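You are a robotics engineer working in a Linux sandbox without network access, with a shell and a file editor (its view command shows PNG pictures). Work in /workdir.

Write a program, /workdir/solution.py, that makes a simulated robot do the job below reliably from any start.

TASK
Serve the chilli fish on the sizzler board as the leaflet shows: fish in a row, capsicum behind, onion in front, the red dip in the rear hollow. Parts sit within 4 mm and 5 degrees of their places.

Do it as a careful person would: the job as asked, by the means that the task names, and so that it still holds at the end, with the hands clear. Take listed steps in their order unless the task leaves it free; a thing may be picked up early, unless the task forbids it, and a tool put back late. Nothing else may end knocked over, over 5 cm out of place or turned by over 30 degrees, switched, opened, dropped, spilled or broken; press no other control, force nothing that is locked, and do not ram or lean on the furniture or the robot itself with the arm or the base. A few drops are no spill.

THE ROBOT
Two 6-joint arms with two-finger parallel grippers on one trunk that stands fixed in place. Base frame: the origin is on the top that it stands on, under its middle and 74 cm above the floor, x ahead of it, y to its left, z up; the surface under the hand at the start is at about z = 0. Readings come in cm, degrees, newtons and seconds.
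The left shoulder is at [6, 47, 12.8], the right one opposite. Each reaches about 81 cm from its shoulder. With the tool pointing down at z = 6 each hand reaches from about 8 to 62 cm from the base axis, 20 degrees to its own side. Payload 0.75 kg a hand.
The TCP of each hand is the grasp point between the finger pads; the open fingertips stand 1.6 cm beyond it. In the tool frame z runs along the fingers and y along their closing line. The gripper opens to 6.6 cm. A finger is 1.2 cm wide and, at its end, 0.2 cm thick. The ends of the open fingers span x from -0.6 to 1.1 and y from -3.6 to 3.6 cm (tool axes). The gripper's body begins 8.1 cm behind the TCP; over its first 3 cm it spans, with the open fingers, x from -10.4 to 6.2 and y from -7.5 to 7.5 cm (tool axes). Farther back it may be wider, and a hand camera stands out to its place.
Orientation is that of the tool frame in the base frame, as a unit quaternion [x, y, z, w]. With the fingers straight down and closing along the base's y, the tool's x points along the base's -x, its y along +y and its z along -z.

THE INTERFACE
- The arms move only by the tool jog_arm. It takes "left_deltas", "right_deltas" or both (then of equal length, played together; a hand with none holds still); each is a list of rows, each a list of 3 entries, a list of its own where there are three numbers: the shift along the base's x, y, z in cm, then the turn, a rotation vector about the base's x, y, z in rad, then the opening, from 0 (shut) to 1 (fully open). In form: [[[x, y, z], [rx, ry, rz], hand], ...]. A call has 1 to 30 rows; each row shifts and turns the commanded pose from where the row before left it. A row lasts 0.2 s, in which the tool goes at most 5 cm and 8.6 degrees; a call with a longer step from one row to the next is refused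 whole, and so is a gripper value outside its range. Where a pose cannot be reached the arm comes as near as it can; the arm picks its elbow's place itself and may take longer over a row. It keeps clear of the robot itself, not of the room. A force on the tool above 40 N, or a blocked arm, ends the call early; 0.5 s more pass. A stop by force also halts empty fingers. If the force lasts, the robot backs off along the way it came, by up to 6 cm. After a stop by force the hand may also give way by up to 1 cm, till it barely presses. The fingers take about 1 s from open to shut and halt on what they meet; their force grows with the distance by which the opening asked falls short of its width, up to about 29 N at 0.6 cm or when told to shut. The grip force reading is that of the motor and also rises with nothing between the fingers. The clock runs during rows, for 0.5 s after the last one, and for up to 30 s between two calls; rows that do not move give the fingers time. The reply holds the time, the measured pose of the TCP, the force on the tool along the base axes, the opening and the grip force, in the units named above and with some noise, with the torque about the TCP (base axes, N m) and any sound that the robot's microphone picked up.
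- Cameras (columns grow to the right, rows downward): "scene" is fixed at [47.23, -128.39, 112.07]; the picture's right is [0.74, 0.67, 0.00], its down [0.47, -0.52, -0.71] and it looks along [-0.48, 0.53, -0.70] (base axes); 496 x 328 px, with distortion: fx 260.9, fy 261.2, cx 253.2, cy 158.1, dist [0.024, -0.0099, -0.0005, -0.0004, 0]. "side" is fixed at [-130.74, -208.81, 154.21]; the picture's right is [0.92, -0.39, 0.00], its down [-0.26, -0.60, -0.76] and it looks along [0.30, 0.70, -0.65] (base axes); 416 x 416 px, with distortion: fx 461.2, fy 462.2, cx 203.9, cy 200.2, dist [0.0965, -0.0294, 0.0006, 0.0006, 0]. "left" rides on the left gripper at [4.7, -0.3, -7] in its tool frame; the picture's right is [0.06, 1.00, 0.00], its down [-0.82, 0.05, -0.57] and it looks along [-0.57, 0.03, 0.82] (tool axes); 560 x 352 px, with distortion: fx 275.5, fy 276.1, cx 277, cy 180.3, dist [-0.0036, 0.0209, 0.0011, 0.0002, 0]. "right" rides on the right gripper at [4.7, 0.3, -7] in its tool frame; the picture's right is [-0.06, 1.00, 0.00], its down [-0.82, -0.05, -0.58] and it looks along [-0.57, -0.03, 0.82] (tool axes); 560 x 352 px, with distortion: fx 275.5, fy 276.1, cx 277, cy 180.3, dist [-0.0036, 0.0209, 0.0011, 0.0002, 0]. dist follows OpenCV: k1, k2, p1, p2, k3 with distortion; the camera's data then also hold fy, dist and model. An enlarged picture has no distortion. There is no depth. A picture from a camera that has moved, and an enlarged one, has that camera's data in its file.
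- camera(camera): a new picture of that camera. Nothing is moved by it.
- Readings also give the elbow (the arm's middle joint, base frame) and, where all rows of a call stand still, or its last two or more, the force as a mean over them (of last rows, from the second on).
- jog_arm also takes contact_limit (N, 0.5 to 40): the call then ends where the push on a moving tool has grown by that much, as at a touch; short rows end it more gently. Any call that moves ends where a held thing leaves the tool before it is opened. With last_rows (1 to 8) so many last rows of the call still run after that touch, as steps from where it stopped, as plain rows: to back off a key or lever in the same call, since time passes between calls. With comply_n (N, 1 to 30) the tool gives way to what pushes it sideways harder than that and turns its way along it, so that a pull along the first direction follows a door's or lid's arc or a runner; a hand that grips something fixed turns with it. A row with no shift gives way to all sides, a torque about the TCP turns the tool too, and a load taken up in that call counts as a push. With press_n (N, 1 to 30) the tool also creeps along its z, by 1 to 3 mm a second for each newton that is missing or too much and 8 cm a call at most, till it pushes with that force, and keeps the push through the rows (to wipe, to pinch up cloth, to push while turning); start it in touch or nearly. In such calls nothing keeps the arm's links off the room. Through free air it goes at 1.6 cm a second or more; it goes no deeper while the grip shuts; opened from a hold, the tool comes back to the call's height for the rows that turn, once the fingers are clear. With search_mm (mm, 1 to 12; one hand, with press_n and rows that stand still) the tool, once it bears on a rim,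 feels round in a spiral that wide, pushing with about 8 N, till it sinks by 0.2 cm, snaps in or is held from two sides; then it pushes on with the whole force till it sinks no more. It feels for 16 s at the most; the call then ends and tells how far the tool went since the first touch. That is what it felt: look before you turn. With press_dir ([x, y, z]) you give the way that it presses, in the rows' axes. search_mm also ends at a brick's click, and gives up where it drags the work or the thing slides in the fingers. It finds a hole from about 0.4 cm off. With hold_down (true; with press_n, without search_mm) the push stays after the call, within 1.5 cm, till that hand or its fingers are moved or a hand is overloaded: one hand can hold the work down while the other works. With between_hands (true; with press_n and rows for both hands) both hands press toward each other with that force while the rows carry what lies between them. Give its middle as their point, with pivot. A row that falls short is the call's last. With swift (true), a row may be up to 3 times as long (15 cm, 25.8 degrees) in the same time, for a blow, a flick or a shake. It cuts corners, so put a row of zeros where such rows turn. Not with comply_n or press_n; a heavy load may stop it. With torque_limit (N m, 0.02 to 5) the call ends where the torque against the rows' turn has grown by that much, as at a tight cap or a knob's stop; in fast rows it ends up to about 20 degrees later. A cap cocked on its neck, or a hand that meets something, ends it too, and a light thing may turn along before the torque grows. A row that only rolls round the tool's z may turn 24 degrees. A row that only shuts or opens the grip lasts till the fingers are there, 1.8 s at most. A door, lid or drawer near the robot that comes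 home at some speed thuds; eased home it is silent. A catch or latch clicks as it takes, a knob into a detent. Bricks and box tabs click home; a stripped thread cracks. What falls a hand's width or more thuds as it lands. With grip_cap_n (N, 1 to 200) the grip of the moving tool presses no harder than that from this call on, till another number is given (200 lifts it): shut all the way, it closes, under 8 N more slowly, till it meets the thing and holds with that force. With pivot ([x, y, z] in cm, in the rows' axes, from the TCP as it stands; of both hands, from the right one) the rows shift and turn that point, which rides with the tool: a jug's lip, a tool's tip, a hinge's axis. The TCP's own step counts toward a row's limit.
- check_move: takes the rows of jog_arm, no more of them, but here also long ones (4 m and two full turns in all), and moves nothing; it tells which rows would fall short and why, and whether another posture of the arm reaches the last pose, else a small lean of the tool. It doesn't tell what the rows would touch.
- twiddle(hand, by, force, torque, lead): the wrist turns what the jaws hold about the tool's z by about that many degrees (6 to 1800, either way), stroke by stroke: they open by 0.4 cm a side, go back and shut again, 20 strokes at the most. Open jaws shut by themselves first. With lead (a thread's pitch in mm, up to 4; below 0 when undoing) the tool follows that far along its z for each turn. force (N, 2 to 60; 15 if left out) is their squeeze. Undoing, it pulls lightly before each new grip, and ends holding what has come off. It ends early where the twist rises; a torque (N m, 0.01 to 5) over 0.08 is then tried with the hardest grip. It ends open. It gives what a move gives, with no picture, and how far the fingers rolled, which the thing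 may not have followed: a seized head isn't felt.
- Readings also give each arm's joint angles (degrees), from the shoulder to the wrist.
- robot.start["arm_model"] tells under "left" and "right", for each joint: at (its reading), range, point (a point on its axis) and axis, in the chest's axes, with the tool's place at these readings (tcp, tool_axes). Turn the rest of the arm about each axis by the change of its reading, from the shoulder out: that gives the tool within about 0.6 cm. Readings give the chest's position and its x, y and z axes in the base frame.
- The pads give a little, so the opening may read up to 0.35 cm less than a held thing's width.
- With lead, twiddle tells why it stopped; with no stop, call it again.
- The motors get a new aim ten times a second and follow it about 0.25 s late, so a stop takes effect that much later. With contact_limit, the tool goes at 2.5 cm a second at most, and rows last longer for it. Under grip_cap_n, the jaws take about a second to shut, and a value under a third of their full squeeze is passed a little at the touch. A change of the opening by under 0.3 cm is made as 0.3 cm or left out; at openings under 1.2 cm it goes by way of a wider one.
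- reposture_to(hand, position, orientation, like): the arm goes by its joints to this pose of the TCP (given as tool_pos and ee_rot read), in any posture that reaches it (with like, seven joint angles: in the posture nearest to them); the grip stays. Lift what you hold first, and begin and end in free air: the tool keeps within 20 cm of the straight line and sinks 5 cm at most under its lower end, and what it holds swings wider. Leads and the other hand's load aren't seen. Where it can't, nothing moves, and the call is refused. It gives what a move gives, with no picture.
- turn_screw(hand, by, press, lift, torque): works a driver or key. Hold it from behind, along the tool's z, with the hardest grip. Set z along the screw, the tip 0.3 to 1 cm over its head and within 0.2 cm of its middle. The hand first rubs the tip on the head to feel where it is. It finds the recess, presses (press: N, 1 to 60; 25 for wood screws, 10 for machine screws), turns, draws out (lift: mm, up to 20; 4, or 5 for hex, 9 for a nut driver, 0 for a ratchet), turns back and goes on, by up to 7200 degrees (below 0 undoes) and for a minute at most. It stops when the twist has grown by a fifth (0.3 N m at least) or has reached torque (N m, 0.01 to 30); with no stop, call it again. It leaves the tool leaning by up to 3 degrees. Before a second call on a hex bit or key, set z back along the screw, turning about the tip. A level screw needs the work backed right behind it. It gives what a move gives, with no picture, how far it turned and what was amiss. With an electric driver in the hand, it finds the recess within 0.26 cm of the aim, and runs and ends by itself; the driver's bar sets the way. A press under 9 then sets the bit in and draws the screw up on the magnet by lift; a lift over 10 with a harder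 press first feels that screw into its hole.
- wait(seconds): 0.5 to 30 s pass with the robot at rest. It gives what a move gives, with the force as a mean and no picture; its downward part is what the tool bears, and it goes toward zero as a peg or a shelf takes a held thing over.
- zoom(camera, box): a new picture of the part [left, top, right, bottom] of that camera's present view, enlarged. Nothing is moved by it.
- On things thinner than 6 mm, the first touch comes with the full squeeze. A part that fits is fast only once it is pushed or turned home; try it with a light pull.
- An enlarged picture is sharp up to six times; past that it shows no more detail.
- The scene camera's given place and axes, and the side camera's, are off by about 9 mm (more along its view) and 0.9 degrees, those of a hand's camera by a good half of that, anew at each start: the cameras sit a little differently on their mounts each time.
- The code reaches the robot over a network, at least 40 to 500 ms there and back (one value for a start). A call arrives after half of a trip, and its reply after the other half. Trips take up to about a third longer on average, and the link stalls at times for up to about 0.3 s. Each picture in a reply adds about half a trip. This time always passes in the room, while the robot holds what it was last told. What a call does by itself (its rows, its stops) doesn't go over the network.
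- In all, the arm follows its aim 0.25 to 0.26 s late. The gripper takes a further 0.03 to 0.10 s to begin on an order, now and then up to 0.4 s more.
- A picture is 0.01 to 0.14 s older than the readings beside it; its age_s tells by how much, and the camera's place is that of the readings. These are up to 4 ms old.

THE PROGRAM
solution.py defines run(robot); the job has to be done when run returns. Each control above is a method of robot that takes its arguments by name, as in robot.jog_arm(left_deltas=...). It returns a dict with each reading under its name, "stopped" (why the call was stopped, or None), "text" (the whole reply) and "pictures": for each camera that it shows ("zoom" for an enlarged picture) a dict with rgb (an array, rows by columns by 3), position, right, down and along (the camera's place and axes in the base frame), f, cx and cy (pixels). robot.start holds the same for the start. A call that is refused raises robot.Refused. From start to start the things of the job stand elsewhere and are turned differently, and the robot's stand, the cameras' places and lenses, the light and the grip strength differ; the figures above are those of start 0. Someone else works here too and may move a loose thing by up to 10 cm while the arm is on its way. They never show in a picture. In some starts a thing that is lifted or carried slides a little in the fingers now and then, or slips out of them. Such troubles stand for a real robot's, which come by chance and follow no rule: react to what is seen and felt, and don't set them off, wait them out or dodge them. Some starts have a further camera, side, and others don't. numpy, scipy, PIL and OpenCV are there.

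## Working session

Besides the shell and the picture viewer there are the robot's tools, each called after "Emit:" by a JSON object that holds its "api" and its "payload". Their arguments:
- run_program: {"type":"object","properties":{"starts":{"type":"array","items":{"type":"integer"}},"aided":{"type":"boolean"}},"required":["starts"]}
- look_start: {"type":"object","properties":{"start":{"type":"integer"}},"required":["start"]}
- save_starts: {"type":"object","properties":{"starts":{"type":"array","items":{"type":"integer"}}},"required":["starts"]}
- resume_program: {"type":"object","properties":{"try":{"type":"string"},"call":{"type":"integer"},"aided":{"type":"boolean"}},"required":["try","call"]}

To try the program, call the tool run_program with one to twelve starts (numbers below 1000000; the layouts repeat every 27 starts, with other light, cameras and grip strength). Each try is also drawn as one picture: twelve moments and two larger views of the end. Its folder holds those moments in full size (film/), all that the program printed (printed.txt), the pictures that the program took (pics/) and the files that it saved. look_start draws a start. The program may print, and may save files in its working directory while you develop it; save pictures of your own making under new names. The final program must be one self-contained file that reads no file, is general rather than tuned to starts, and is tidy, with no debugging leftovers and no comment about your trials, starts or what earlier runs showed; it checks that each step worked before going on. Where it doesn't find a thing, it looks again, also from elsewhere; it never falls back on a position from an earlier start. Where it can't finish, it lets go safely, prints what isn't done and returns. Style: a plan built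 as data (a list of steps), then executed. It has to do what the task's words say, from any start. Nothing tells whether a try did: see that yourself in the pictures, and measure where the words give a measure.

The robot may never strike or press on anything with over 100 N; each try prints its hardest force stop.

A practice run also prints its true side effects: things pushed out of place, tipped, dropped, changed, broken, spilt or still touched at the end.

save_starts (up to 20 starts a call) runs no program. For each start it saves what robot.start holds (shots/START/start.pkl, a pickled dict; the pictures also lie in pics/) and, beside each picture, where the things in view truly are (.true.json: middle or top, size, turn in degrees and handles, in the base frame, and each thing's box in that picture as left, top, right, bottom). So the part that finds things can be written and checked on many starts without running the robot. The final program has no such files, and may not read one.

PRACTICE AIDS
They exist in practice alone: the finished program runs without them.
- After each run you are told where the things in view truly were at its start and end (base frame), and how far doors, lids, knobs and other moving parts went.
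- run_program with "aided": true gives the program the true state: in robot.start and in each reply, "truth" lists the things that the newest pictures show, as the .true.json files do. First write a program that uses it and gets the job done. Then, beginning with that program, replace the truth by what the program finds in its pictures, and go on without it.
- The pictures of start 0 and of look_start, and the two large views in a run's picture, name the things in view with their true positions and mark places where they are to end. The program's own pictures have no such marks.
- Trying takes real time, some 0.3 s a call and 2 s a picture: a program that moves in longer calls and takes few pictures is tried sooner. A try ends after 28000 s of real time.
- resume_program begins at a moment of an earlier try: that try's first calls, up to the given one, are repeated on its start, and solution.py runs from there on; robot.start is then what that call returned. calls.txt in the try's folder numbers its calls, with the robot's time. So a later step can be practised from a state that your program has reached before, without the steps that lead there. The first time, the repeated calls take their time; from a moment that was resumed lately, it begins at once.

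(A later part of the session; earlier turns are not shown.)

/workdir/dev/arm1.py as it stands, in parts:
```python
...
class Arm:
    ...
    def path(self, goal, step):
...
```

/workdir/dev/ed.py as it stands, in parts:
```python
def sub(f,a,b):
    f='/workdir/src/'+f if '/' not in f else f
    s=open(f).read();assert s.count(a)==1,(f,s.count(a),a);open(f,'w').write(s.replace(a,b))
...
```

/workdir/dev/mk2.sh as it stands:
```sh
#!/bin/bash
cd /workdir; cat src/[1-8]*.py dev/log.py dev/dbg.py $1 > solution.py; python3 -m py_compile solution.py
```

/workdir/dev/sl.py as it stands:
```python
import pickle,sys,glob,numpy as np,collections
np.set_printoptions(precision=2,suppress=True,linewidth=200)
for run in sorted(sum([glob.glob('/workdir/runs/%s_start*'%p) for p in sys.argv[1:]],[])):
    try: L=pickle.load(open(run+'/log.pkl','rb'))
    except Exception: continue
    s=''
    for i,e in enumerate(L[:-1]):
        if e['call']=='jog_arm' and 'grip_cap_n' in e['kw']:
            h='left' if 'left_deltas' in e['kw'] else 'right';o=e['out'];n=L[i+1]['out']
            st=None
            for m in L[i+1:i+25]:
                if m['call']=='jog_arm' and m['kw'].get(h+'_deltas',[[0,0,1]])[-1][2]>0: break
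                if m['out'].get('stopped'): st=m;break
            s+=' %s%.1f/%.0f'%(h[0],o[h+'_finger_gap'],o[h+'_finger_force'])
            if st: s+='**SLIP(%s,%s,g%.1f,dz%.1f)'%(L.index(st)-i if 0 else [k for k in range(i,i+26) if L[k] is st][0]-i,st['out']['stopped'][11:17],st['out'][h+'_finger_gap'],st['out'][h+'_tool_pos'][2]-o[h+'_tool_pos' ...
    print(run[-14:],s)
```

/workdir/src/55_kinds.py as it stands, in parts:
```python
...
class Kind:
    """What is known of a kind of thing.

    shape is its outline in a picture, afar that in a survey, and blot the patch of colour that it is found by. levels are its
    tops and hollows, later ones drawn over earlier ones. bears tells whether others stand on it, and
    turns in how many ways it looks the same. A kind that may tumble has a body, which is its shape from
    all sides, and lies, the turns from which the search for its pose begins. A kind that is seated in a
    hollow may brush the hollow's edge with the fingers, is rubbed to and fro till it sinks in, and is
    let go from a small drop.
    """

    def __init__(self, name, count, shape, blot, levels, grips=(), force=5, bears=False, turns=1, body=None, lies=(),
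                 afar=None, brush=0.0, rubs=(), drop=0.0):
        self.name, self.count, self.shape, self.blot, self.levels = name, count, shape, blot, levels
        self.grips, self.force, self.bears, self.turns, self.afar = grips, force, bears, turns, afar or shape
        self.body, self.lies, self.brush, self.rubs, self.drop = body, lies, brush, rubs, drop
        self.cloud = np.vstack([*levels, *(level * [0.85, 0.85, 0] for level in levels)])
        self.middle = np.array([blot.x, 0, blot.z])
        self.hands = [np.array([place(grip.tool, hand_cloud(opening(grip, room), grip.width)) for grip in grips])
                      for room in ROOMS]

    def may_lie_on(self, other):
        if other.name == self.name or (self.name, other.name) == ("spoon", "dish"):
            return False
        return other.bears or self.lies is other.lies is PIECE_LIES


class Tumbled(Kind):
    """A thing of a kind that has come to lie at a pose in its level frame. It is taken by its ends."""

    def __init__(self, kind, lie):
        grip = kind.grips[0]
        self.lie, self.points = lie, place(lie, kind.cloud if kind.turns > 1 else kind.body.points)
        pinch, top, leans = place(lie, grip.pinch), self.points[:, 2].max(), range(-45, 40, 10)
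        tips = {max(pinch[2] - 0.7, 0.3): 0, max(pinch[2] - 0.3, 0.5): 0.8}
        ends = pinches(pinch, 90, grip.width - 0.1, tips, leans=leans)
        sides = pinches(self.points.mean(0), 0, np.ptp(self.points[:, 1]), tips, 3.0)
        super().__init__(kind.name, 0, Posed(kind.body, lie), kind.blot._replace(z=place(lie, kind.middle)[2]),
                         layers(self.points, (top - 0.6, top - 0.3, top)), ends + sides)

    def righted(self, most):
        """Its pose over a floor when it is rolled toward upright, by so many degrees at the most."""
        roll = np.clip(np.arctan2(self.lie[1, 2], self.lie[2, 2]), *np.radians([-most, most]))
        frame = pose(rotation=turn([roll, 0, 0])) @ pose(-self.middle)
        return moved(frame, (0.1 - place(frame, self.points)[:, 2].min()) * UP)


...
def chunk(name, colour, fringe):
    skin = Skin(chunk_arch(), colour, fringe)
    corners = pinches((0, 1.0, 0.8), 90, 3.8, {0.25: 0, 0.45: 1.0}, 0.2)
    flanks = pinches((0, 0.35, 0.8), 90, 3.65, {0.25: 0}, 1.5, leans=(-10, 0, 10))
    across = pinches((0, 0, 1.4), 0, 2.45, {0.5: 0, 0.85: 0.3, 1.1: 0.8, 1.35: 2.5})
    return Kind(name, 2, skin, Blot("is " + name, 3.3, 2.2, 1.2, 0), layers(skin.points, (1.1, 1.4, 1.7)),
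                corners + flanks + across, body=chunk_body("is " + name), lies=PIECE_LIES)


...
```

```bash
cd /workdir; cat > /tmp/e1.py <<'E'
import sys; sys.path.insert(0,'dev')
from ed import *
f='src/55_kinds.py'
sub(f,'corners + flanks + across, body','flanks + corners + across, body')
sub(f,'''    shape is its outline in a picture, afar that in a survey, and blot the patch of colour that it is found by. levels are its
    tops and hollows, later ones drawn over earlier ones. bears tells whether others stand on it, and
    turns in how many ways it looks the same. A kind that may tumble has a body, which is its shape from
    all sides, and lies, the turns from which the search for its pose begins. A kind that is seated in a
    hollow may brush the hollow's edge with the fingers, is rubbed to and fro till it sinks in, and is
    let go from a small drop.
''','''    shape is its outline in a close picture, afar that in a survey, and blot the patch of colour that it is
    found by. levels are its tops and hollows, later ones drawn over earlier ones. bears tells whether others
    stand on it, and turns in how many ways it looks the same. A kind that may tumble has a body, which is its
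    shape from all sides, and lies, the turns from which the search for its pose begins. A kind that is seated
    in a hollow may brush the hollow's edge with the fingers, is rubbed to and fro till it sinks in, and is
    let go from a small drop.
''')
sub(f,'"""A thing of a kind that has come to lie at a pose in its level frame. It is taken by its ends."""','"""A thing that has come to lie at a pose in its level frame. It is taken where its kind\'s first grip pinches it."""')
E
cat dev/ed.py; python3 /tmp/e1.py; dev/mk2.sh; cat dev/sv.py | head -40; time python3 dev/sv.py 019 2 2>&1 | tail -30 | cut -c1-220
```

```text
def sub(f,a,b):
    f='/workdir/src/'+f if '/' not in f else f
    s=open(f).read();assert s.count(a)==1,(f,s.count(a),a);open(f,'w').write(s.replace(a,b))
def cut(f,a,z,b):
    """replace from a up to (not including) z"""
    f='/workdir/src/'+f if '/' not in f else f
    s=open(f).read();assert s.count(a)==1,(f,s.count(a),a);i=s.index(a);j=s.index(z,i+1) if z else len(s);open(f,'w').write(s[:i]+b+s[j:])
"""surveys of a run against the truth"""
from lib import *
import lib,os
NOTES=[]
lib.note=lambda *a:NOTES.append(a)
def surveys(run):
    log=load(run);arms=mkarms(log);cam=[i for i,e in enumerate(log) if e['call']=='camera']
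    SURVEYS=lib.SURVEYS if run[5:8]>'018' else [[(22, 12, 0, -12), (38, 16, 0, -6), (41, 34, 0, -6), (24, 32, 0, -12), (25, 52, 0, -12), (41, 52, 0, -6)]]
    def at(i):
        h=log[i]['kw']['camera'];p=np.array(log[i].get('state',log[i]['out'])[h+'_tool_pos'])*[1,1 if h=='left' else -1,1]
        for k,S in enumerate(SURVEYS):
            for j,s in enumerate(S):
                if np.hypot(p[0]-s[0],p[1]-s[1])<3 and abs(p[2]-22.5)<3: return h,k,j
    A=[at(i) for i in cam];G=[]
    for k in range(len(cam)-11):
        if A[k]==('left',0,0) and A[k+11]==('right',0,5) and A[k+5]==('left',0,5): G.append(cam[k:k+12])
    f=run+'/cal2.pkl'
    if not os.path.exists(f):
        M={}
        for x in pickle.load(open(run+'/fits.pkl','rb')): M[log[x['i']]['kw']['camera']]=x['mount']
        l=[l for l in open(run+'/notes.txt') if l.startswith('board')][0];b=[np.radians(np.array(s.split(']')[0].split(),float)) for s in l.split('[')[-2:]]
        pickle.dump({h:(M[h],x) for h,x in zip(('left','right'),b)},open(f,'wb'))
    for h,c in pickle.load(open(f,'rb')).items(): arms[h].mount,arms[h].bias=c
    return log,arms,G
def truths(log,g):
    T=[]
    for i in g:
        for t in log[i]['out'].get('truth') or []:
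            if not any(t['name']==u['name'] and np.linalg.norm(np.subtract(t['centre'],u['centre']))<1 for u in T): T.append(t)
    return T
def compare(S,T):
    s=''
    for k in KINDS.values():
        C=[t for t in T if k.name in t['name']];F=S.all(k.name)
        for t in C:
            d=[np.hypot(*(x.frame[:2,3]-t['centre'][:2])) for x in F]
            if not d or min(d)>1.5: s+=' MISS %s%s t%d'%(k.name,t['centre'],t['tilt']);continue
            x=F[np.argmin(d)];F.remove(x);y=wrap(yaw_of(x.frame)-t['yaw'],360/k.turns)
            if k.turns<3 and abs(y)>10: s+=' YAW %s%s %d t%d'%(k.name,t['centre'],y,t['tilt'])
            if abs(x.frame[2,3]-t['foot_top_z'][0])>.25: s+=' Z %s %.1f/%.1f'%(k.name,x.frame[2,3],t['foot_top_z'][0])
start10 0 3 6s 
start10 17 1428 6s 
_start2 0 3 6s 
_start2 16 1568 5s  MISS capsicum[34.6, -22.4, 1.5] t90
start21 0 3 5s 
start21 7 1013 6s 
start26 0 3 6s 
start26 1 87 6s 
_start4 0 3 6s  MISS tray[38.1, -32.6, 0.7] t0 Z capsicum 0.0/0.4 Z capsicum 0.0/0.4 Z onion 0.0/0.4 Z onion 0.0/0.4 Z fish 0.0/0.4 Z fish 0.0/0.4 Z fish 0.0/0.4 Z fish 0.0/0.4 Z fish 0.0/0.4 Z spoon 0.0/0.4
_start4 2 390 6s 
_start9 0 3 6s 
_start9 10 1018 7s 
real	1m15.536s
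user	1m10.:00s
sys	0m4.660s
```

Emit:
{"api": "run_program", "payload": {"starts": [33,34,35,36,38,39,43,44,45,51], "aided": true}}

```text
start 33: the program ran to its end; ended at 3839 s after 1869 calls; force stops 0; side effects: none; picture: runs/020_start33/film.png
truly, at the start (base frame, cm): wooden sizzler board middle [31.6, -1.9, 1.0], turned -94.0 degrees; black sizzler dish middle [33.0, 36.9, 1.4], turned 1.0 degrees; glazed chilli fish piece middle [22.9, -30.6, 1.6], turned -9.0 degrees; glazed chilli fish piece middle [23.2, -37.0, 1.6], turned 16.0 degrees; glazed chilli fish piece middle [23.2, -43.6, 1.6], turned -19.0 degrees; glazed chilli fish piece middle [30.2, -30.6, 1.6], turned 11.0 degrees; glazed chilli fish piece middle [30.5, -37.1, 1.6], turned -4.0 degrees; capsicum chunk middle [36.9, -30.0, 1.3], turned -74.0 degrees; capsicum chunk middle [38.2, -36.5, 1.3], turned -168.0 degrees; red onion chunk middle [42.8, -29.3, 1.3], turned -122.0 degrees; red onion chunk middle [43.5, -36.4, 1.3], turned -99.0 degrees; glass of chilli dip middle [42.9, 25.5, 2.1], turned -89.0 degrees; glass of soy dip middle [33.9, 25.4, 2.1], turned -89.0 degrees; lime half middle [24.6, 25.3, 1.5], turned -89.0 degrees; black handled serving spoon middle [38.2, -45.3, 1.1], turned -179.0 degrees; white food tray middle [33.5, -37.6, 0.7], turned -89.0 degrees
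truly, at the end (base frame, cm): wooden sizzler board middle [31.6, -1.9, 1.0], turned -94.0 degrees; black sizzler dish middle [34.5, 2.2, 2.5], turned -93.0 degrees; glazed chilli fish piece middle [34.9, 6.3, 3.2], turned -4.0 degrees; glazed chilli fish piece middle [34.2, -1.7, 3.2], turned -4.0 degrees; glazed chilli fish piece middle [34.0, -5.9, 3.2], turned -5.0 degrees; glazed chilli fish piece middle [35.0, 10.5, 3.1], turned -4.0 degrees; glazed chilli fish piece middle [34.5, 2.2, 3.2], turned -5.0 degrees; capsicum chunk middle [38.6, 6.5, 2.8], turned -94.0 degrees; capsicum chunk middle [38.1, -2.5, 2.8], turned -95.0 degrees; red onion chunk middle [30.8, 7.0, 2.8], turned -96.0 degrees; red onion chunk middle [30.2, -1.9, 2.8], turned -94.0 degrees; glass of chilli dip middle [37.5, -16.1, 3.1], turned -74.0 degrees; glass of soy dip middle [26.4, -23.2, 2.4], turned 142.0 degrees; lime half middle [23.4, -15.2, 2.5], turned 24.0 degrees; black handled serving spoon middle [24.2, 3.3, 2.1], turned -94.0 degrees; white food tray middle [33.6, -37.7, 0.7], turned -89.0 degrees
Not done: soy dip on the board at (13.8, -0.2): the soy dip is not where it was

start 34: the program ran to its end; ended at 1756 s after 944 calls; force stops 0; side effects: none; picture: runs/020_start34/film.png
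truly, at the start (base frame, cm): wooden sizzler board middle [35.9, -1.6, 1.0], turned -92.0 degrees; black sizzler dish middle [36.6, 36.8, 1.4], turned 1.0 degrees; glazed chilli fish piece middle [27.1, -26.0, 1.6], turned -50.0 degrees; glazed chilli fish piece middle [27.2, -34.7, 1.6], turned 15.0 degrees; glazed chilli fish piece middle [27.3, -44.6, 1.6], turned 166.0 degrees; glazed chilli fish piece middle [34.3, -28.5, 1.6], turned 10.0 degrees; glazed chilli fish piece middle [33.5, -37.6, 1.6], turned 83.0 degrees; capsicum chunk middle [40.7, -31.2, 1.3], turned 8.0 degrees; capsicum chunk middle [42.7, -49.1, 0.9], turned -116.0 degrees; red onion chunk middle [49.4, -31.1, 1.3], turned 59.0 degrees; red onion chunk middle [49.7, -38.2, 1.3], turned -15.0 degrees; glass of chilli dip middle [46.6, 25.5, 2.1], turned -89.0 degrees; glass of soy dip middle [37.6, 25.3, 2.1], turned -89.0 degrees; lime half middle [28.3, 25.1, 1.5], turned -89.0 degrees; black handled serving spoon middle [42.0, -43.3, 1.1], turned -180.0 degrees; white food tray middle [37.5, -35.5, 0.7], turned -90.0 degrees
truly, at the end (base frame, cm): wooden sizzler board middle [36.0, -1.7, 1.0], turned -92.0 degrees; black sizzler dish middle [38.9, 2.6, 2.4], turned -92.0 degrees; glazed chilli fish piece middle [38.7, -5.3, 3.1], turned -3.0 degrees; glazed chilli fish piece middle [39.0, 6.9, 3.1], turned -3.0 degrees; glazed chilli fish piece middle [38.7, -1.2, 3.1], turned -4.0 degrees; glazed chilli fish piece middle [39.2, 10.7, 3.1], turned -3.0 degrees; glazed chilli fish piece middle [38.9, 2.7, 3.1], turned -3.0 degrees; capsicum chunk middle [43.1, 7.1, 2.8], turned -91.0 degrees; capsicum chunk middle [42.8, -1.7, 2.8], turned -93.0 degrees; red onion chunk middle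 [35.1, 7.4, 2.8], turned -92.0 degrees; red onion chunk middle [34.6, -1.6, 2.8], turned -93.0 degrees; glass of chilli dip middle [42.3, -15.8, 3.1], turned 175.0 degrees; glass of soy dip middle [35.2, -15.3, 3.1], turned 129.0 degrees; lime half middle [28.5, -15.3, 2.5], turned 1.0 degrees; black handled serving spoon middle [28.5, 3.4, 2.1], turned -93.0 degrees; white food tray middle [37.6, -34.9, 0.7], turned -90.0 degrees

start 35: the program ran to its end; ended at 1562 s after 819 calls; force stops 0; side effects: none; picture: runs/020_start35/film.png
truly, at the start (base frame, cm): wooden sizzler board middle [30.1, -2.9, 1.0], turned -92.0 degrees; black sizzler dish middle [33.6, 38.7, 1.4], turned -10.0 degrees; glazed chilli fish piece middle [22.0, -28.3, 1.6], turned -10.0 degrees; glazed chilli fish piece middle [22.2, -34.7, 1.6], turned 15.0 degrees; glazed chilli fish piece middle [22.0, -41.3, 1.6], turned -20.0 degrees; glazed chilli fish piece middle [29.3, -28.5, 1.6], turned 10.0 degrees; glazed chilli fish piece middle [29.5, -35.0, 1.6], turned -5.0 degrees; capsicum chunk middle [42.9, -35.5, 1.3], turned 78.0 degrees; capsicum chunk middle [33.5, -49.2, 0.9], turned -109.0 degrees; red onion chunk middle [35.3, -25.4, 1.3], turned -151.0 degrees; red onion chunk middle [36.9, -35.2, 1.3], turned 178.0 degrees; glass of chilli dip middle [41.2, 25.6, 2.1], turned -100.0 degrees; glass of soy dip middle [32.4, 27.2, 2.1], turned -100.0 degrees; lime half middle [23.2, 28.8, 1.5], turned -100.0 degrees; black handled serving spoon middle [37.0, -43.3, 1.1], turned -180.0 degrees; white food tray middle [32.5, -35.5, 0.7], turned -90.0 degrees
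truly, at the end (base frame, cm): wooden sizzler board middle [30.2, -2.9, 1.0], turned -92.0 degrees; black sizzler dish middle [33.1, 1.4, 2.4], turned -92.0 degrees; glazed chilli fish piece middle [33.1, 1.4, 3.1], turned -3.0 degrees; glazed chilli fish piece middle [32.8, -2.7, 3.1], turned -3.0 degrees; glazed chilli fish piece middle [32.7, -6.8, 3.1], turned -4.0 degrees; glazed chilli fish piece middle [33.2, 9.6, 3.1], turned -4.0 degrees; glazed chilli fish piece middle [33.2, 5.5, 3.1], turned -3.0 degrees; capsicum chunk middle [37.3, 6.0, 2.8], turned -92.0 degrees; capsicum chunk middle [37.0, -3.2, 2.8], turned -93.0 degrees; red onion chunk middle [28.8, -2.9, 2.8], turned -93.0 degrees; red onion chunk middle [29.1, 6.2, 2.8], turned -92.0 degrees; glass of chilli dip middle [36.7, -17.0, 3.1], turned -175.0 degrees; glass of soy dip middle [29.6, -16.5, 3.1], turned -174.0 degrees; lime half middle [22.8, -16.4, 2.5], turned -45.0 degrees; black handled serving spoon middle [22.7, 2.4, 2.1], turned -93.0 degrees; white food tray middle [32.4, -35.1, 0.7], turned -90.0 degrees

start 36: the program ran to its end; ended at 1813 s after 909 calls; force stops 0; side effects: none; picture: runs/020_start36/film.png
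truly, at the start (base frame, cm): wooden sizzler board middle [35.2, 3.7, 1.0], turned -84.0 degrees; black sizzler dish middle [38.6, 45.0, 1.4], turned -11.0 degrees; glazed chilli fish piece middle [38.8, -37.2, 1.6], turned 37.0 degrees; glazed chilli fish piece middle [27.2, -29.7, 1.6], turned 15.0 degrees; glazed chilli fish piece middle [27.8, -21.0, 1.6], turned 15.0 degrees; glazed chilli fish piece middle [34.3, -23.5, 1.6], turned 10.0 degrees; glazed chilli fish piece middle [34.5, -30.0, 1.6], turned -5.0 degrees; capsicum chunk middle [42.3, -21.2, 1.3], turned 125.0 degrees; capsicum chunk middle [30.8, -36.4, 1.3], turned -91.0 degrees; red onion chunk middle [42.4, -29.9, 1.3], turned 134.0 degrees; red onion chunk middle [47.5, -29.5, 1.3], turned -100.0 degrees; glass of chilli dip middle [46.0, 31.8, 2.1], turned -101.0 degrees; glass of soy dip middle [37.2, 33.6, 2.1], turned -101.0 degrees; lime half middle [28.1, 35.3, 1.5], turned -101.0 degrees; black handled serving spoon middle [47.7, -43.6, 0.7], turned 179.0 degrees; white food tray middle [37.5, -30.5, 0.7], turned -90.0 degrees
truly, at the end (base frame, cm): wooden sizzler board middle [35.2, 3.7, 1.0], turned -84.0 degrees; black sizzler dish middle [37.6, 8.4, 2.4], turned -84.0 degrees; glazed chilli fish piece middle [37.9, 4.6, 3.1], turned 5.0 degrees; glazed chilli fish piece middle [38.1, 0.3, 3.1], turned 5.0 degrees; glazed chilli fish piece middle [37.4, 8.5, 3.1], turned 4.0 degrees; glazed chilli fish piece middle [36.8, 16.4, 3.1], turned 5.0 degrees; glazed chilli fish piece middle [37.2, 12.4, 3.1], turned 5.0 degrees; capsicum chunk middle [41.2, 13.3, 2.8], turned -85.0 degrees; capsicum chunk middle [41.9, 4.4, 2.8], turned -86.0 degrees; red onion chunk middle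 [33.0, 12.5, 2.8], turned -85.0 degrees; red onion chunk middle [33.8, 3.7, 2.8], turned -85.0 degrees; glass of chilli dip middle [43.3, -9.4, 3.1], turned 69.0 degrees; glass of soy dip middle [36.5, -10.2, 3.1], turned 60.0 degrees; lime half middle [29.7, -10.8, 2.5], turned 37.0 degrees; black handled serving spoon middle [27.2, 7.7, 2.1], turned -84.0 degrees; grey serving tray middle [37.9, 41.5, 0.7], turned -101.0 degrees

start 38: the program ran to its end; ended at 2206 s after 1070 calls; force stops 0; side effects: none; picture: runs/020_start38/film.png
truly, at the start (base frame, cm): wooden sizzler board middle [35.4, 7.9, 1.0], turned -96.0 degrees; black sizzler dish middle [36.5, 48.3, 1.4], turned 7.0 degrees; glazed chilli fish piece middle [31.4, -17.1, 1.6], turned -167.0 degrees; glazed chilli fish piece middle [27.2, -24.7, 1.6], turned 15.0 degrees; glazed chilli fish piece middle [27.0, -31.3, 1.6], turned -20.0 degrees; glazed chilli fish piece middle [38.7, -16.4, 1.6], turned 127.0 degrees; glazed chilli fish piece middle [34.7, -26.6, 1.6], turned 94.0 degrees; capsicum chunk middle [45.0, -39.1, 0.9], turned -163.0 degrees; capsicum chunk middle [41.0, -24.5, 1.3], turned -100.0 degrees; red onion chunk middle [47.5, -18.0, 1.3], turned -75.0 degrees; red onion chunk middle [47.5, -24.5, 1.3], turned -100.0 degrees; glass of chilli dip middle [47.7, 38.2, 2.1], turned -83.0 degrees; glass of soy dip middle [38.8, 37.0, 2.1], turned -83.0 degrees; lime half middle [29.5, 35.9, 1.5], turned -83.0 degrees; black handled serving spoon middle [42.0, -33.3, 1.1], turned -180.0 degrees; white food tray middle [37.5, -25.5, 0.7], turned -90.0 degrees
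truly, at the end (base frame, cm): wooden sizzler board middle [35.6, 7.8, 1.0], turned -96.0 degrees; black sizzler dish middle [38.8, 11.8, 2.4], turned -96.0 degrees; glazed chilli fish piece middle [39.5, 20.0, 3.1], turned -6.0 degrees; glazed chilli fish piece middle [39.2, 16.0, 3.1], turned -5.0 degrees; glazed chilli fish piece middle [37.8, 3.8, 3.1], turned -7.0 degrees; glazed chilli fish piece middle [38.8, 11.9, 3.1], turned -6.0 degrees; glazed chilli fish piece middle [38.3, 7.9, 3.1], turned -7.0 degrees; capsicum chunk middle [42.2, 7.2, 2.8], turned -96.0 degrees; red onion chunk middle [34.2, 7.9, 2.8], turned -97.0 degrees; glass of chilli dip middle [40.7, -6.8, 3.1], turned 43.0 degrees; glass of soy dip middle [33.7, -5.8, 3.1], turned -147.0 degrees; lime half middle [27.1, -5.3, 2.5], turned -151.0 degrees; black handled serving spoon middle [28.2, 13.3, 2.1], turned -97.0 degrees; grey serving tray middle [37.0, 44.8, 0.7], turned -83.0 degrees; yellow napkin middle [36.1, -51.0, 0.6], its own corners [[28.6, -50.8, 0.1], [18.4, -60.4, 0.2], [37.1, -44.8, 0.2], [55.5, -44.3, 0.9]], 54% lying open; white food tray middle [37.5, -25.5, 0.7], turned -90.0 degrees

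start 39: the program ran to its end; ended at 1858 s after 1007 calls; force stops 0; side effects: none; picture: runs/020_start39/film.png
truly, at the start (base frame, cm): wooden sizzler board middle [35.8, 9.0, 1.0], turned -87.0 degrees; black sizzler dish middle [39.7, 49.1, 1.4], turned -4.0 degrees; glazed chilli fish piece middle [26.7, -19.4, 1.6], turned -11.0 degrees; glazed chilli fish piece middle [26.8, -25.8, 1.6], turned 14.0 degrees; glazed chilli fish piece middle [26.8, -36.1, 1.6], turned 143.0 degrees; glazed chilli fish piece middle [33.9, -19.7, 1.6], turned 9.0 degrees; glazed chilli fish piece middle [34.1, -26.2, 1.6], turned -6.0 degrees; capsicum chunk middle [40.7, -19.3, 1.3], turned -76.0 degrees; capsicum chunk middle [40.6, -25.8, 1.3], turned -101.0 degrees; red onion chunk middle [49.7, -19.4, 1.3], turned -9.0 degrees; red onion chunk middle [46.5, -29.1, 1.3], turned 54.0 degrees; glass of chilli dip middle [48.6, 36.9, 2.1], turned -94.0 degrees; glass of soy dip middle [39.6, 37.6, 2.1], turned -94.0 degrees; lime half middle [30.4, 38.2, 1.5], turned -94.0 degrees; black handled serving spoon middle [41.5, -34.6, 1.1], turned 179.0 degrees; white food tray middle [37.1, -26.7, 0.7], turned -91.0 degrees
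truly, at the end (base frame, cm): wooden sizzler board middle [36.2, 8.8, 1.0], turned -88.0 degrees; black sizzler dish middle [38.6, 13.3, 2.4], turned -88.0 degrees; glazed chilli fish piece middle [38.6, 17.5, 3.1], turned 2.0 degrees; glazed chilli fish piece middle [38.6, 9.3, 3.1], turned 2.0 degrees; glazed chilli fish piece middle [39.0, 5.0, 3.1], turned 2.0 degrees; glazed chilli fish piece middle [38.4, 21.5, 3.1], turned 2.0 degrees; glazed chilli fish piece middle [38.8, 13.3, 3.1], turned 2.0 degrees; capsicum chunk middle [42.5, 18.1, 2.8], turned -88.0 degrees; capsicum chunk middle [42.9, 8.9, 2.8], turned -89.0 degrees; red onion chunk middle [34.8, 8.5, 2.8], turned -88.0 degrees; glass of chilli dip middle [43.7, -4.8, 3.1], turned -157.0 degrees; glass of soy dip middle [36.6, -5.0, 3.1], turned -5.0 degrees; lime half middle [29.7, -5.4, 2.5], turned 65.0 degrees; black handled serving spoon middle [28.2, 13.4, 2.1], turned -88.0 degrees; yellow napkin middle [36.1, -51.0, 0.6], its own corners [[28.7, -50.8, 0.1], [18.4, -60.4, 0.2], [37.1, -44.7, 0.2], [55.5, -44.3, 0.9]], 54% lying open; grey serving tray middle [39.4, 45.5, 0.7], turned -94.0 degrees

start 43: the program ran to its end; ended at 1505 s after 839 calls; force stops 0; side effects: none; picture: runs/020_start43/film.png
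truly, at the start (base frame, cm): wooden sizzler board middle [33.8, 3.0, 1.0], turned -97.0 degrees; black sizzler dish middle [37.5, 40.1, 1.4], turned 0.0 degrees; glazed chilli fish piece middle [26.7, -21.3, 1.6], turned 93.0 degrees; glazed chilli fish piece middle [26.5, -28.9, 1.6], turned 20.0 degrees; glazed chilli fish piece middle [27.0, -36.3, 1.6], turned -20.0 degrees; glazed chilli fish piece middle [38.9, -21.4, 1.6], turned -52.0 degrees; glazed chilli fish piece middle [34.5, -30.0, 1.6], turned -5.0 degrees; capsicum chunk middle [46.6, -20.8, 1.3], turned 121.0 degrees; capsicum chunk middle [41.0, -29.5, 1.3], turned -100.0 degrees; red onion chunk middle [46.1, -28.6, 1.3], turned 107.0 degrees; glass of chilli dip middle [47.3, 28.6, 2.1], turned -90.0 degrees; glass of soy dip middle [38.3, 28.6, 2.1], turned -90.0 degrees; lime half middle [29.0, 28.6, 1.5], turned -90.0 degrees; black handled serving spoon middle [42.0, -38.3, 1.1], turned -180.0 degrees; white food tray middle [37.5, -30.5, 0.7], turned -90.0 degrees; sizzler leaflet middle [63.5, 3.0, 13.3], turned -90.0 degrees
truly, at the end (base frame, cm): wooden sizzler board middle [33.8, 3.0, 1.0], turned -97.0 degrees; black sizzler dish middle [37.1, 7.2, 2.5], turned -98.0 degrees; glazed chilli fish piece middle [35.9, -0.8, 3.2], turned -8.0 degrees; glazed chilli fish piece middle [37.7, 11.2, 3.2], turned -7.0 degrees; glazed chilli fish piece middle [37.0, 7.3, 3.2], turned -8.0 degrees; glazed chilli fish piece middle [36.4, 3.2, 3.2], turned -7.0 degrees; glazed chilli fish piece middle [38.0, 15.4, 3.2], turned -7.0 degrees; capsicum chunk middle [40.4, 2.2, 2.8], turned -97.0 degrees; capsicum chunk middle [41.7, 11.1, 2.8], turned -97.0 degrees; red onion chunk middle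 [33.6, 12.2, 2.8], turned -97.0 degrees; red onion chunk middle [32.5, 3.5, 2.8], turned -98.0 degrees; glass of chilli dip middle [38.9, -11.6, 3.1], turned -174.0 degrees; glass of soy dip middle [32.0, -10.6, 3.1], turned -1.0 degrees; lime half middle [25.2, -9.8, 2.5], turned 6.0 degrees; black handled serving spoon middle [26.8, 8.9, 2.1], turned -97.0 degrees; grey serving tray middle [37.5, 36.5, 0.7], turned -90.0 degrees

start 44: the program ran to its end; ended at 1772 s after 978 calls; force stops 0; side effects: none; picture: runs/020_start44/film.png
truly, at the start (base frame, cm): wooden sizzler board middle [35.3, 8.0, 1.0], turned -82.0 degrees; black sizzler dish middle [37.2, 48.5, 1.4], turned 6.0 degrees; glazed chilli fish piece middle [27.5, -20.8, 1.6], turned -7.0 degrees; glazed chilli fish piece middle [28.0, -27.2, 1.6], turned 18.0 degrees; glazed chilli fish piece middle [28.5, -36.5, 1.6], turned -72.0 degrees; glazed chilli fish piece middle [34.3, -18.7, 1.6], turned 114.0 degrees; glazed chilli fish piece middle [35.4, -27.1, 1.6], turned -2.0 degrees; capsicum chunk middle [41.4, -17.1, 1.3], turned -1.0 degrees; capsicum chunk middle [41.8, -26.3, 1.3], turned -97.0 degrees; red onion chunk middle [47.4, -17.5, 1.3], turned -74.0 degrees; red onion chunk middle [48.3, -26.0, 1.3], turned -97.0 degrees; glass of chilli dip middle [48.2, 38.2, 2.1], turned -84.0 degrees; glass of soy dip middle [39.3, 37.1, 2.1], turned -84.0 degrees; lime half middle [30.0, 36.1, 1.5], turned -84.0 degrees; black handled serving spoon middle [43.3, -35.0, 1.1], turned -177.0 degrees; white food tray middle [38.4, -27.5, 0.7], turned -87.0 degrees
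truly, at the end (base frame, cm): wooden sizzler board middle [35.6, 8.0, 1.0], turned -83.0 degrees; black sizzler dish middle [37.5, 12.7, 2.4], turned -83.0 degrees; glazed chilli fish piece middle [36.5, 20.8, 3.1], turned 8.0 degrees; glazed chilli fish piece middle [37.6, 12.7, 3.1], turned 6.0 degrees; glazed chilli fish piece middle [38.5, 4.7, 3.1], turned 8.0 degrees; glazed chilli fish piece middle [38.0, 8.6, 3.1], turned 7.0 degrees; glazed chilli fish piece middle [37.0, 16.8, 3.1], turned 8.0 degrees; capsicum chunk middle [42.3, 8.8, 2.8], turned -82.0 degrees; capsicum chunk middle [41.1, 17.7, 2.8], turned -85.0 degrees; red onion chunk middle [32.9, 16.5, 2.8], turned -83.0 degrees; red onion chunk middle [34.1, 7.8, 2.8], turned -84.0 degrees; glass of chilli dip middle [44.1, -4.8, 3.1], turned -17.0 degrees; glass of soy dip middle [37.1, -5.7, 3.1], turned 4.0 degrees; lime half middle [30.2, -6.6, 2.5], turned 64.0 degrees; black handled serving spoon middle [27.3, 11.7, 2.1], turned -83.0 degrees; grey serving tray middle [37.6, 44.9, 0.7], turned -84.0 degrees

start 45: the program ran to its end; ended at 1832 s after 1022 calls; force stops 0; side effects: none; picture: runs/020_start45/film.png
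truly, at the start (base frame, cm): wooden sizzler board middle [35.1, 7.4, 1.0], turned -88.0 degrees; black sizzler dish middle [38.0, 47.3, 1.4], turned 0.0 degrees; glazed chilli fish piece middle [27.0, -18.3, 1.6], turned -10.0 degrees; glazed chilli fish piece middle [36.7, -39.1, 1.2], turned -178.0 degrees; glazed chilli fish piece middle [30.3, -39.3, 1.2], turned -168.0 degrees; glazed chilli fish piece middle [34.3, -18.5, 1.6], turned 10.0 degrees; glazed chilli fish piece middle [34.5, -25.0, 1.6], turned -5.0 degrees; capsicum chunk middle [42.9, -27.1, 1.3], turned 12.0 degrees; capsicum chunk middle [26.3, -33.0, 1.3], turned -86.0 degrees; red onion chunk middle [47.5, -18.0, 1.3], turned -75.0 degrees; red onion chunk middle [49.6, -27.5, 1.3], turned 10.0 degrees; glass of chilli dip middle [47.9, 35.8, 2.1], turned -90.0 degrees; glass of soy dip middle [38.9, 35.8, 2.1], turned -90.0 degrees; lime half middle [29.6, 35.8, 1.5], turned -90.0 degrees; black handled serving spoon middle [42.0, -33.3, 1.1], turned -180.0 degrees; white food tray middle [37.5, -25.5, 0.7], turned -90.0 degrees
truly, at the end (base frame, cm): wooden sizzler board middle [35.2, 7.4, 1.0], turned -88.0 degrees; black sizzler dish middle [37.6, 12.0, 2.4], turned -87.0 degrees; glazed chilli fish piece middle [37.2, 16.1, 3.1], turned 4.0 degrees; glazed chilli fish piece middle [38.1, 3.9, 3.1], turned 1.0 degrees; glazed chilli fish piece middle [37.7, 8.1, 3.1], turned 1.0 degrees; glazed chilli fish piece middle [37.1, 20.1, 3.1], turned 3.0 degrees; glazed chilli fish piece middle [37.6, 11.9, 3.1], turned 2.0 degrees; capsicum chunk middle [41.4, 16.6, 2.8], turned -87.0 degrees; capsicum chunk middle [42.0, 7.5, 2.8], turned -86.0 degrees; red onion chunk middle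 [33.4, 16.1, 2.8], turned -89.0 degrees; red onion chunk middle [33.7, 7.3, 2.8], turned -87.0 degrees; glass of chilli dip middle [42.5, -6.2, 3.1], turned -17.0 degrees; glass of soy dip middle [35.6, -6.5, 3.1], turned 14.0 degrees; lime half middle [28.6, -6.8, 2.5], turned 1.0 degrees; black handled serving spoon middle [27.3, 11.8, 2.1], turned -87.0 degrees; grey serving tray middle [38.1, 43.7, 0.7], turned -90.0 degrees

start 51: the program ran to its end; ended at 1651 s after 850 calls; force stops 0; side effects: none; picture: runs/020_start51/film.png
truly, at the start (base frame, cm): wooden sizzler board middle [33.9, 12.8, 1.0], turned -92.0 degrees; black sizzler dish middle [37.5, 50.1, 1.4], turned 0.0 degrees; glazed chilli fish piece middle [27.0, -13.3, 1.6], turned -10.0 degrees; glazed chilli fish piece middle [27.2, -19.7, 1.6], turned 15.0 degrees; glazed chilli fish piece middle [27.0, -26.3, 1.6], turned -20.0 degrees; glazed chilli fish piece middle [33.9, -16.1, 1.6], turned -116.0 degrees; glazed chilli fish piece middle [32.6, -34.4, 1.2], turned -36.0 degrees; capsicum chunk middle [41.0, -13.0, 1.3], turned -75.0 degrees; capsicum chunk middle [41.0, -19.5, 1.3], turned -100.0 degrees; red onion chunk middle [47.5, -13.0, 1.3], turned -75.0 degrees; red onion chunk middle [47.5, -19.5, 1.3], turned -100.0 degrees; glass of chilli dip middle [47.3, 38.6, 2.1], turned -90.0 degrees; glass of soy dip middle [38.3, 38.6, 2.1], turned -90.0 degrees; black handled serving spoon middle [42.0, -28.3, 1.1], turned -180.0 degrees; white food tray middle [37.5, -20.5, 0.7], turned -90.0 degrees; sizzler leaflet middle [63.9, 14.8, 13.3], turned -90.0 degrees
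truly, at the end (base frame, cm): wooden sizzler board middle [34.3, 12.7, 1.0], turned -92.0 degrees; black sizzler dish middle [37.0, 17.0, 2.4], turned -92.0 degrees; glazed chilli fish piece middle [37.5, 25.2, 3.1], turned -4.0 degrees; glazed chilli fish piece middle [37.1, 17.1, 3.1], turned -2.0 degrees; glazed chilli fish piece middle [36.9, 13.1, 3.1], turned -1.0 degrees; glazed chilli fish piece middle [37.2, 21.3, 3.1], turned -1.0 degrees; glazed chilli fish piece middle [36.9, 8.9, 3.1], turned -3.0 degrees; capsicum chunk middle [41.4, 21.5, 2.8], turned -92.0 degrees; capsicum chunk middle [41.0, 12.5, 2.8], turned -92.0 degrees; red onion chunk middle [33.0, 21.7, 2.8], turned -94.0 degrees; red onion chunk middle [32.9, 12.7, 2.8], turned -92.0 degrees; glass of chilli dip middle [40.6, -1.5, 3.1], turned -128.0 degrees; glass of soy dip middle [33.3, -1.1, 3.1], turned 76.0 degrees; lime half middle [26.7, -0.9, 2.5], turned -52.0 degrees; black handled serving spoon middle [26.7, 17.7, 2.1], turned -92.0 degrees; yellow napkin middle [36.1, -46.0, 0.6], its own corners [[28.6, -45.8, 0.1], [18.4, -55.4, 0.2], [37.1, -39.8, 0.2], [55.5, -39.3, 0.9]], 54% lying open
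```

```bash
cd /workdir; grep -nE "TROUBLE|FINAL|CRASH|examine|UNSERVE" runs/020_*/notes.txt | sed 's/runs.020_//; s/.notes.txt//' | cut -c1-250
```

```text
start33:55:TROUBLE dish the left hand does not get where it should
start33:112:TROUBLE dish the left arm was stopped (stopped in row 3 (left hand): the held thing left the tool; the commanded pose is now the measured one)
start33:449:TROUBLE soy dip the left arm was stopped (stopped in row 11 (left hand): the held thing left the tool; the commanded pose is now the measured one)
start33:485:TROUBLE soy dip no soy dip is to be seen
start33:521:TROUBLE onion the onion is not where it was
start33:558:   examine onion best 0.56 tilt 2 upright 0.56 [31.04  6.66  1.83] TRUE-est [ 0.03 -0.05  0.12] yaw -0.7 tilt 0 pic 788
start33:564:TROUBLE soy dip no soy dip is to be seen
start33:600:TROUBLE soy dip no soy dip is to be seen
start33:637:TROUBLE soy dip no soy dip is to be seen
start33:674:TROUBLE soy dip no soy dip is to be seen
start33:705:TROUBLE onion the onion is not where it was
start33:741:TROUBLE onion the onion is not where it was
start33:779:   examine onion best 0.20 tilt 7 upright 0.20 [31.05  6.59  2.02] TRUE-est [ 0.1  -0.06 -0.07] yaw 0.7 tilt 2 pic 1128
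start33:780:TROUBLE onion it cannot be made out how the onion lies
start33:819:   examine onion best 0.58 tilt 3 upright 0.58 [31.06  6.67  1.94] TRUE-est [ 0.03 -0.08  0.01] yaw -1.0 tilt 2 pic 1189
start33:825:TROUBLE soy dip no soy dip is to be seen
start33:862:TROUBLE soy dip no soy dip is to be seen
start33:899:TROUBLE soy dip no soy dip is to be seen
start33:936:TROUBLE onion the onion is not where it was
start33:975:   examine onion best 0.43 tilt 164 upright 0.33 [31.09  6.54  3.54] TRUE-est [0.15 0.25 0.09] yaw 94.5 tilt 2 pic 1416
start33:976:TROUBLE onion it cannot be made out how the onion lies
start33:1013:   examine onion best 0.86 tilt 11 upright 0.86 [30.78  6.92  2.28] TRUE-est [ 0.19 -0.18 -0.32] yaw 3.6 tilt 2 pic 1477
start33:1025:TROUBLE soy dip the soy dip is not where it was
start33:1065:TROUBLE chilli dip the left arm was stopped (stopped in row 4 (left hand): the held thing left the tool; the commanded pose is now the measured one)
start33:1365:FINAL di(0.2 0.0 0.0|1|0) fi(-0.1 0.1 0.0|-1|1) fi(-0.0 0.2 0.0|-1|1) fi(0.0 0.0 0.0|-2|1) fi(-0.2 -0.1 0.1|-1|1) fi(-0.1 -0.1 0.1|-2|1) ca(-0.0 -0.2 0.0|-1|0) ca(0.0 -0.3 0.1|-2|0) on(-0.1 0.2 0.0|-3|0) on(-0.2 0.0 0.1|-1|0) sofar ch(-0
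start34:60:TROUBLE dish the left arm was stopped (stopped in row 5 (left hand): the arm was blocked; the commanded pose is now the measured one)
start34:353:TROUBLE capsicum the board is not where it was
start34:660:TROUBLE lime the left hand does not get where it should
start34:753:FINAL di(0.1 0.1 0.0|0|0) fi(0.1 0.0 0.0|-1|0) fi(-0.2 -0.1 0.0|-1|0) fi(-0.1 -0.0 0.0|-1|0) fi(-0.3 -0.1 0.0|-2|0) fi(-0.3 0.1 0.0|-1|0) ca(-0.1 -0.1 0.0|1|0) ca(-0.3 -0.1 0.0|-1|0) on(-0.2 0.1 0.0|0|0) on(-0.2 -0.1 0.0|-1|0) so(-0.2 -0.
start35:99:TROUBLE dish the left arm was stopped (stopped in row 4 (left hand): the held thing left the tool; the commanded pose is now the measured one)
start35:670:FINAL di(0.1 0.1 0.0|0|0) fi(0.0 -0.2 0.0|-2|0) fi(-0.0 -0.0 0.0|-1|0) fi(0.0 0.0 0.0|-1|0) fi(0.0 -0.2 0.0|-1|0) fi(0.0 -0.1 0.0|-2|0) ca(-0.2 -0.1 0.0|0|0) ca(-0.0 -0.0 0.0|-1|0) on(-0.2 -0.1 0.0|0|0) on(-0.1 -0.0 0.0|-1|0) so(-0.2 0.1 
start36:200:TROUBLE fish the right arm was stopped (stopped in row 3 (right hand): the held thing left the tool; the commanded pose is now the measured one)
start36:406:TROUBLE onion the left arm was stopped (stopped in row 9 (left hand): the held thing left the tool; the commanded pose is now the measured one)
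start36:578:TROUBLE spoon the fingers do not get down beside the spoon
start36:728:FINAL di(0.1 0.3 0.0|0|0) fi(0.2 0.0 0.0|-1|0) fi(0.1 0.0 0.0|-1|0) fi(-0.1 -0.2 0.0|-2|0) fi(-0.3 -0.1 0.0|-1|0) fi(-0.1 -0.3 0.0|-1|0) ca(0.0 -0.0 0.0|-1|0) ca(-0.1 -0.2 0.0|-2|0) on(-0.1 -0.0 0.0|-1|0) on(-0.2 -0.2 0.0|-1|0) so(0.2 0.0
start38:905:FINAL di(0.2 0.2 0.0|0|0) fi(-0.0 -0.2 0.0|0|0) fi(-0.1 -0.0 0.0|1|0) fi(-0.1 -0.0 0.0|0|0) fi(-0.2 -0.1 0.0|-1|0) fi(-0.1 -0.2 0.0|-1|0) ca(-0.0 -0.2 0.0|1|0) ca(-0.3 -0.2 0.0|0|0) on(-0.1 -0.0 0.0|-1|0) on(-0.1 -0.1 0.0|-1|0) so(-0.1 -0
start39:255:TROUBLE fish the fish is not where it was
start39:284:TROUBLE fish the right arm was stopped (stopped in row 3 (right hand): the held thing left the tool; the commanded pose is now the measured one)
start39:649:TROUBLE chilli dip a pose is out of the left arm's reach
start39:845:FINAL di(0.1 -0.0 0.0|0|0) fi(-0.0 0.1 0.0|0|0) fi(-0.1 0.1 0.0|0|0) fi(0.0 0.2 0.0|0|0) fi(-0.1 -0.1 0.0|0|0) fi(0.1 0.1 0.0|0|0) ca(-0.2 -0.0 0.0|0|0) ca(0.0 0.0 0.0|-1|0) on(-0.0 0.2 0.0|0|0) on(0.2 0.1 0.0|0|0) so(0.0 0.1 0.0|0|0) ch(
start43:181:TROUBLE fish the fish is not where it was
start43:583:TROUBLE spoon the fingers do not get down beside the spoon
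start43:701:FINAL di(-0.1 0.2 0.0|-1|0) fi(-0.0 -0.2 0.0|1|1) fi(0.1 0.0 0.0|1|1) fi(-0.1 -0.1 0.0|0|1) fi(-0.0 -0.1 0.0|1|1) fi(-0.1 -0.1 0.0|0|1) ca(-0.0 -0.1 0.1|1|0) ca(-0.0 -0.1 0.1|1|0) on(0.0 -0.1 0.0|1|0) on(-0.2 0.1 0.0|0|0) so(-0.1 0.1 0.0|
start44:683:TROUBLE chilli dip a pose is out of the left arm's reach
start44:827:FINAL di(0.1 -0.1 0.0|0|0) fi(0.0 -0.0 0.0|1|0) fi(-0.0 0.0 0.0|1|0) fi(0.0 0.1 0.0|-1|0) fi(0.0 -0.0 0.0|0|0) fi(-0.1 0.0 0.0|1|0) ca(-0.0 0.1 0.0|-2|0) ca(-0.0 0.2 0.0|1|0) on(0.2 -0.0 0.0|0|0) on(-0.1 0.1 0.0|-1|0) so(-0.0 0.0 0.0|0|0)
start45:87:TROUBLE dish the left arm was stopped (stopped in row 6 (left hand): the held thing left the tool; the commanded pose is now the measured one)
start45:365:TROUBLE capsicum the capsicum is not where it was
start45:477:TROUBLE capsicum the fingers did not close on the capsicum as they should
start45:680:TROUBLE chilli dip a pose is out of the left arm's reach
start45:836:FINAL di(-0.0 -0.0 0.0|1|0) fi(0.1 -0.1 0.0|0|0) fi(-0.0 -0.2 0.0|1|0) fi(0.1 -0.0 0.0|-1|0) fi(-0.2 -0.1 0.0|-2|0) fi(-0.1 0.1 0.0|-2|0) ca(0.1 -0.1 0.0|0|0) ca(0.2 0.1 0.0|1|0) on(0.2 0.1 0.0|-2|0) on(-0.0 -0.0 0.0|0|0) so(0.1 0.1 0.0|0
start51:552:TROUBLE soy dip the soy dip is not where it was
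start51:729:FINAL di(0.1 -0.1 0.0|0|0) fi(-0.0 0.2 0.0|-2|0) fi(-0.2 0.0 0.0|1|0) fi(-0.1 0.1 0.0|0|0) fi(-0.2 0.0 0.0|1|0) fi(-0.1 0.2 0.0|-1|0) ca(-0.2 0.1 0.0|0|0) ca(-0.1 0.1 0.0|0|0) on(-0.1 -0.1 0.0|-2|0) on(-0.1 0.2 0.0|0|0) so(0.0 -0.3 0.0|0|
```

```bash
cd /workdir; python3 dev/sl.py 020 | grep -o "start[0-9]*\|[lr][0-9.]*/[0-9]*\*\*SLIP([^)]*)" | tr '\n' ' '
```

```text
start33 l0.6/21**SLIP(8,row 3 ,g0.7,dz6.6) l0.4/21**SLIP(4,row 3 ,g0.0,dz9.9) l5.4/10**SLIP(3,row 11,g2.4,dz3.9) l5.5/10**SLIP(1,row 4 ,g3.2,dz2.1) start34 l0.6/28**SLIP(13,row 5 ,g0.4,dz4.4) start35 l0.4/33**SLIP(4,row 4 ,g0.0,dz5.3) start36 r4.4/5**SLIP(1,row 3 ,g4.0,dz1.4) l3.7/7**SLIP(3,row 9 ,g1.0,dz2.4) start38 start39 r4.4/3**SLIP(1,row 3 ,g4.1,dz1.4) start43 start44 start45 l0.4/33**SLIP(1,row 6 ,g0.0,dz4.0) start51 
```

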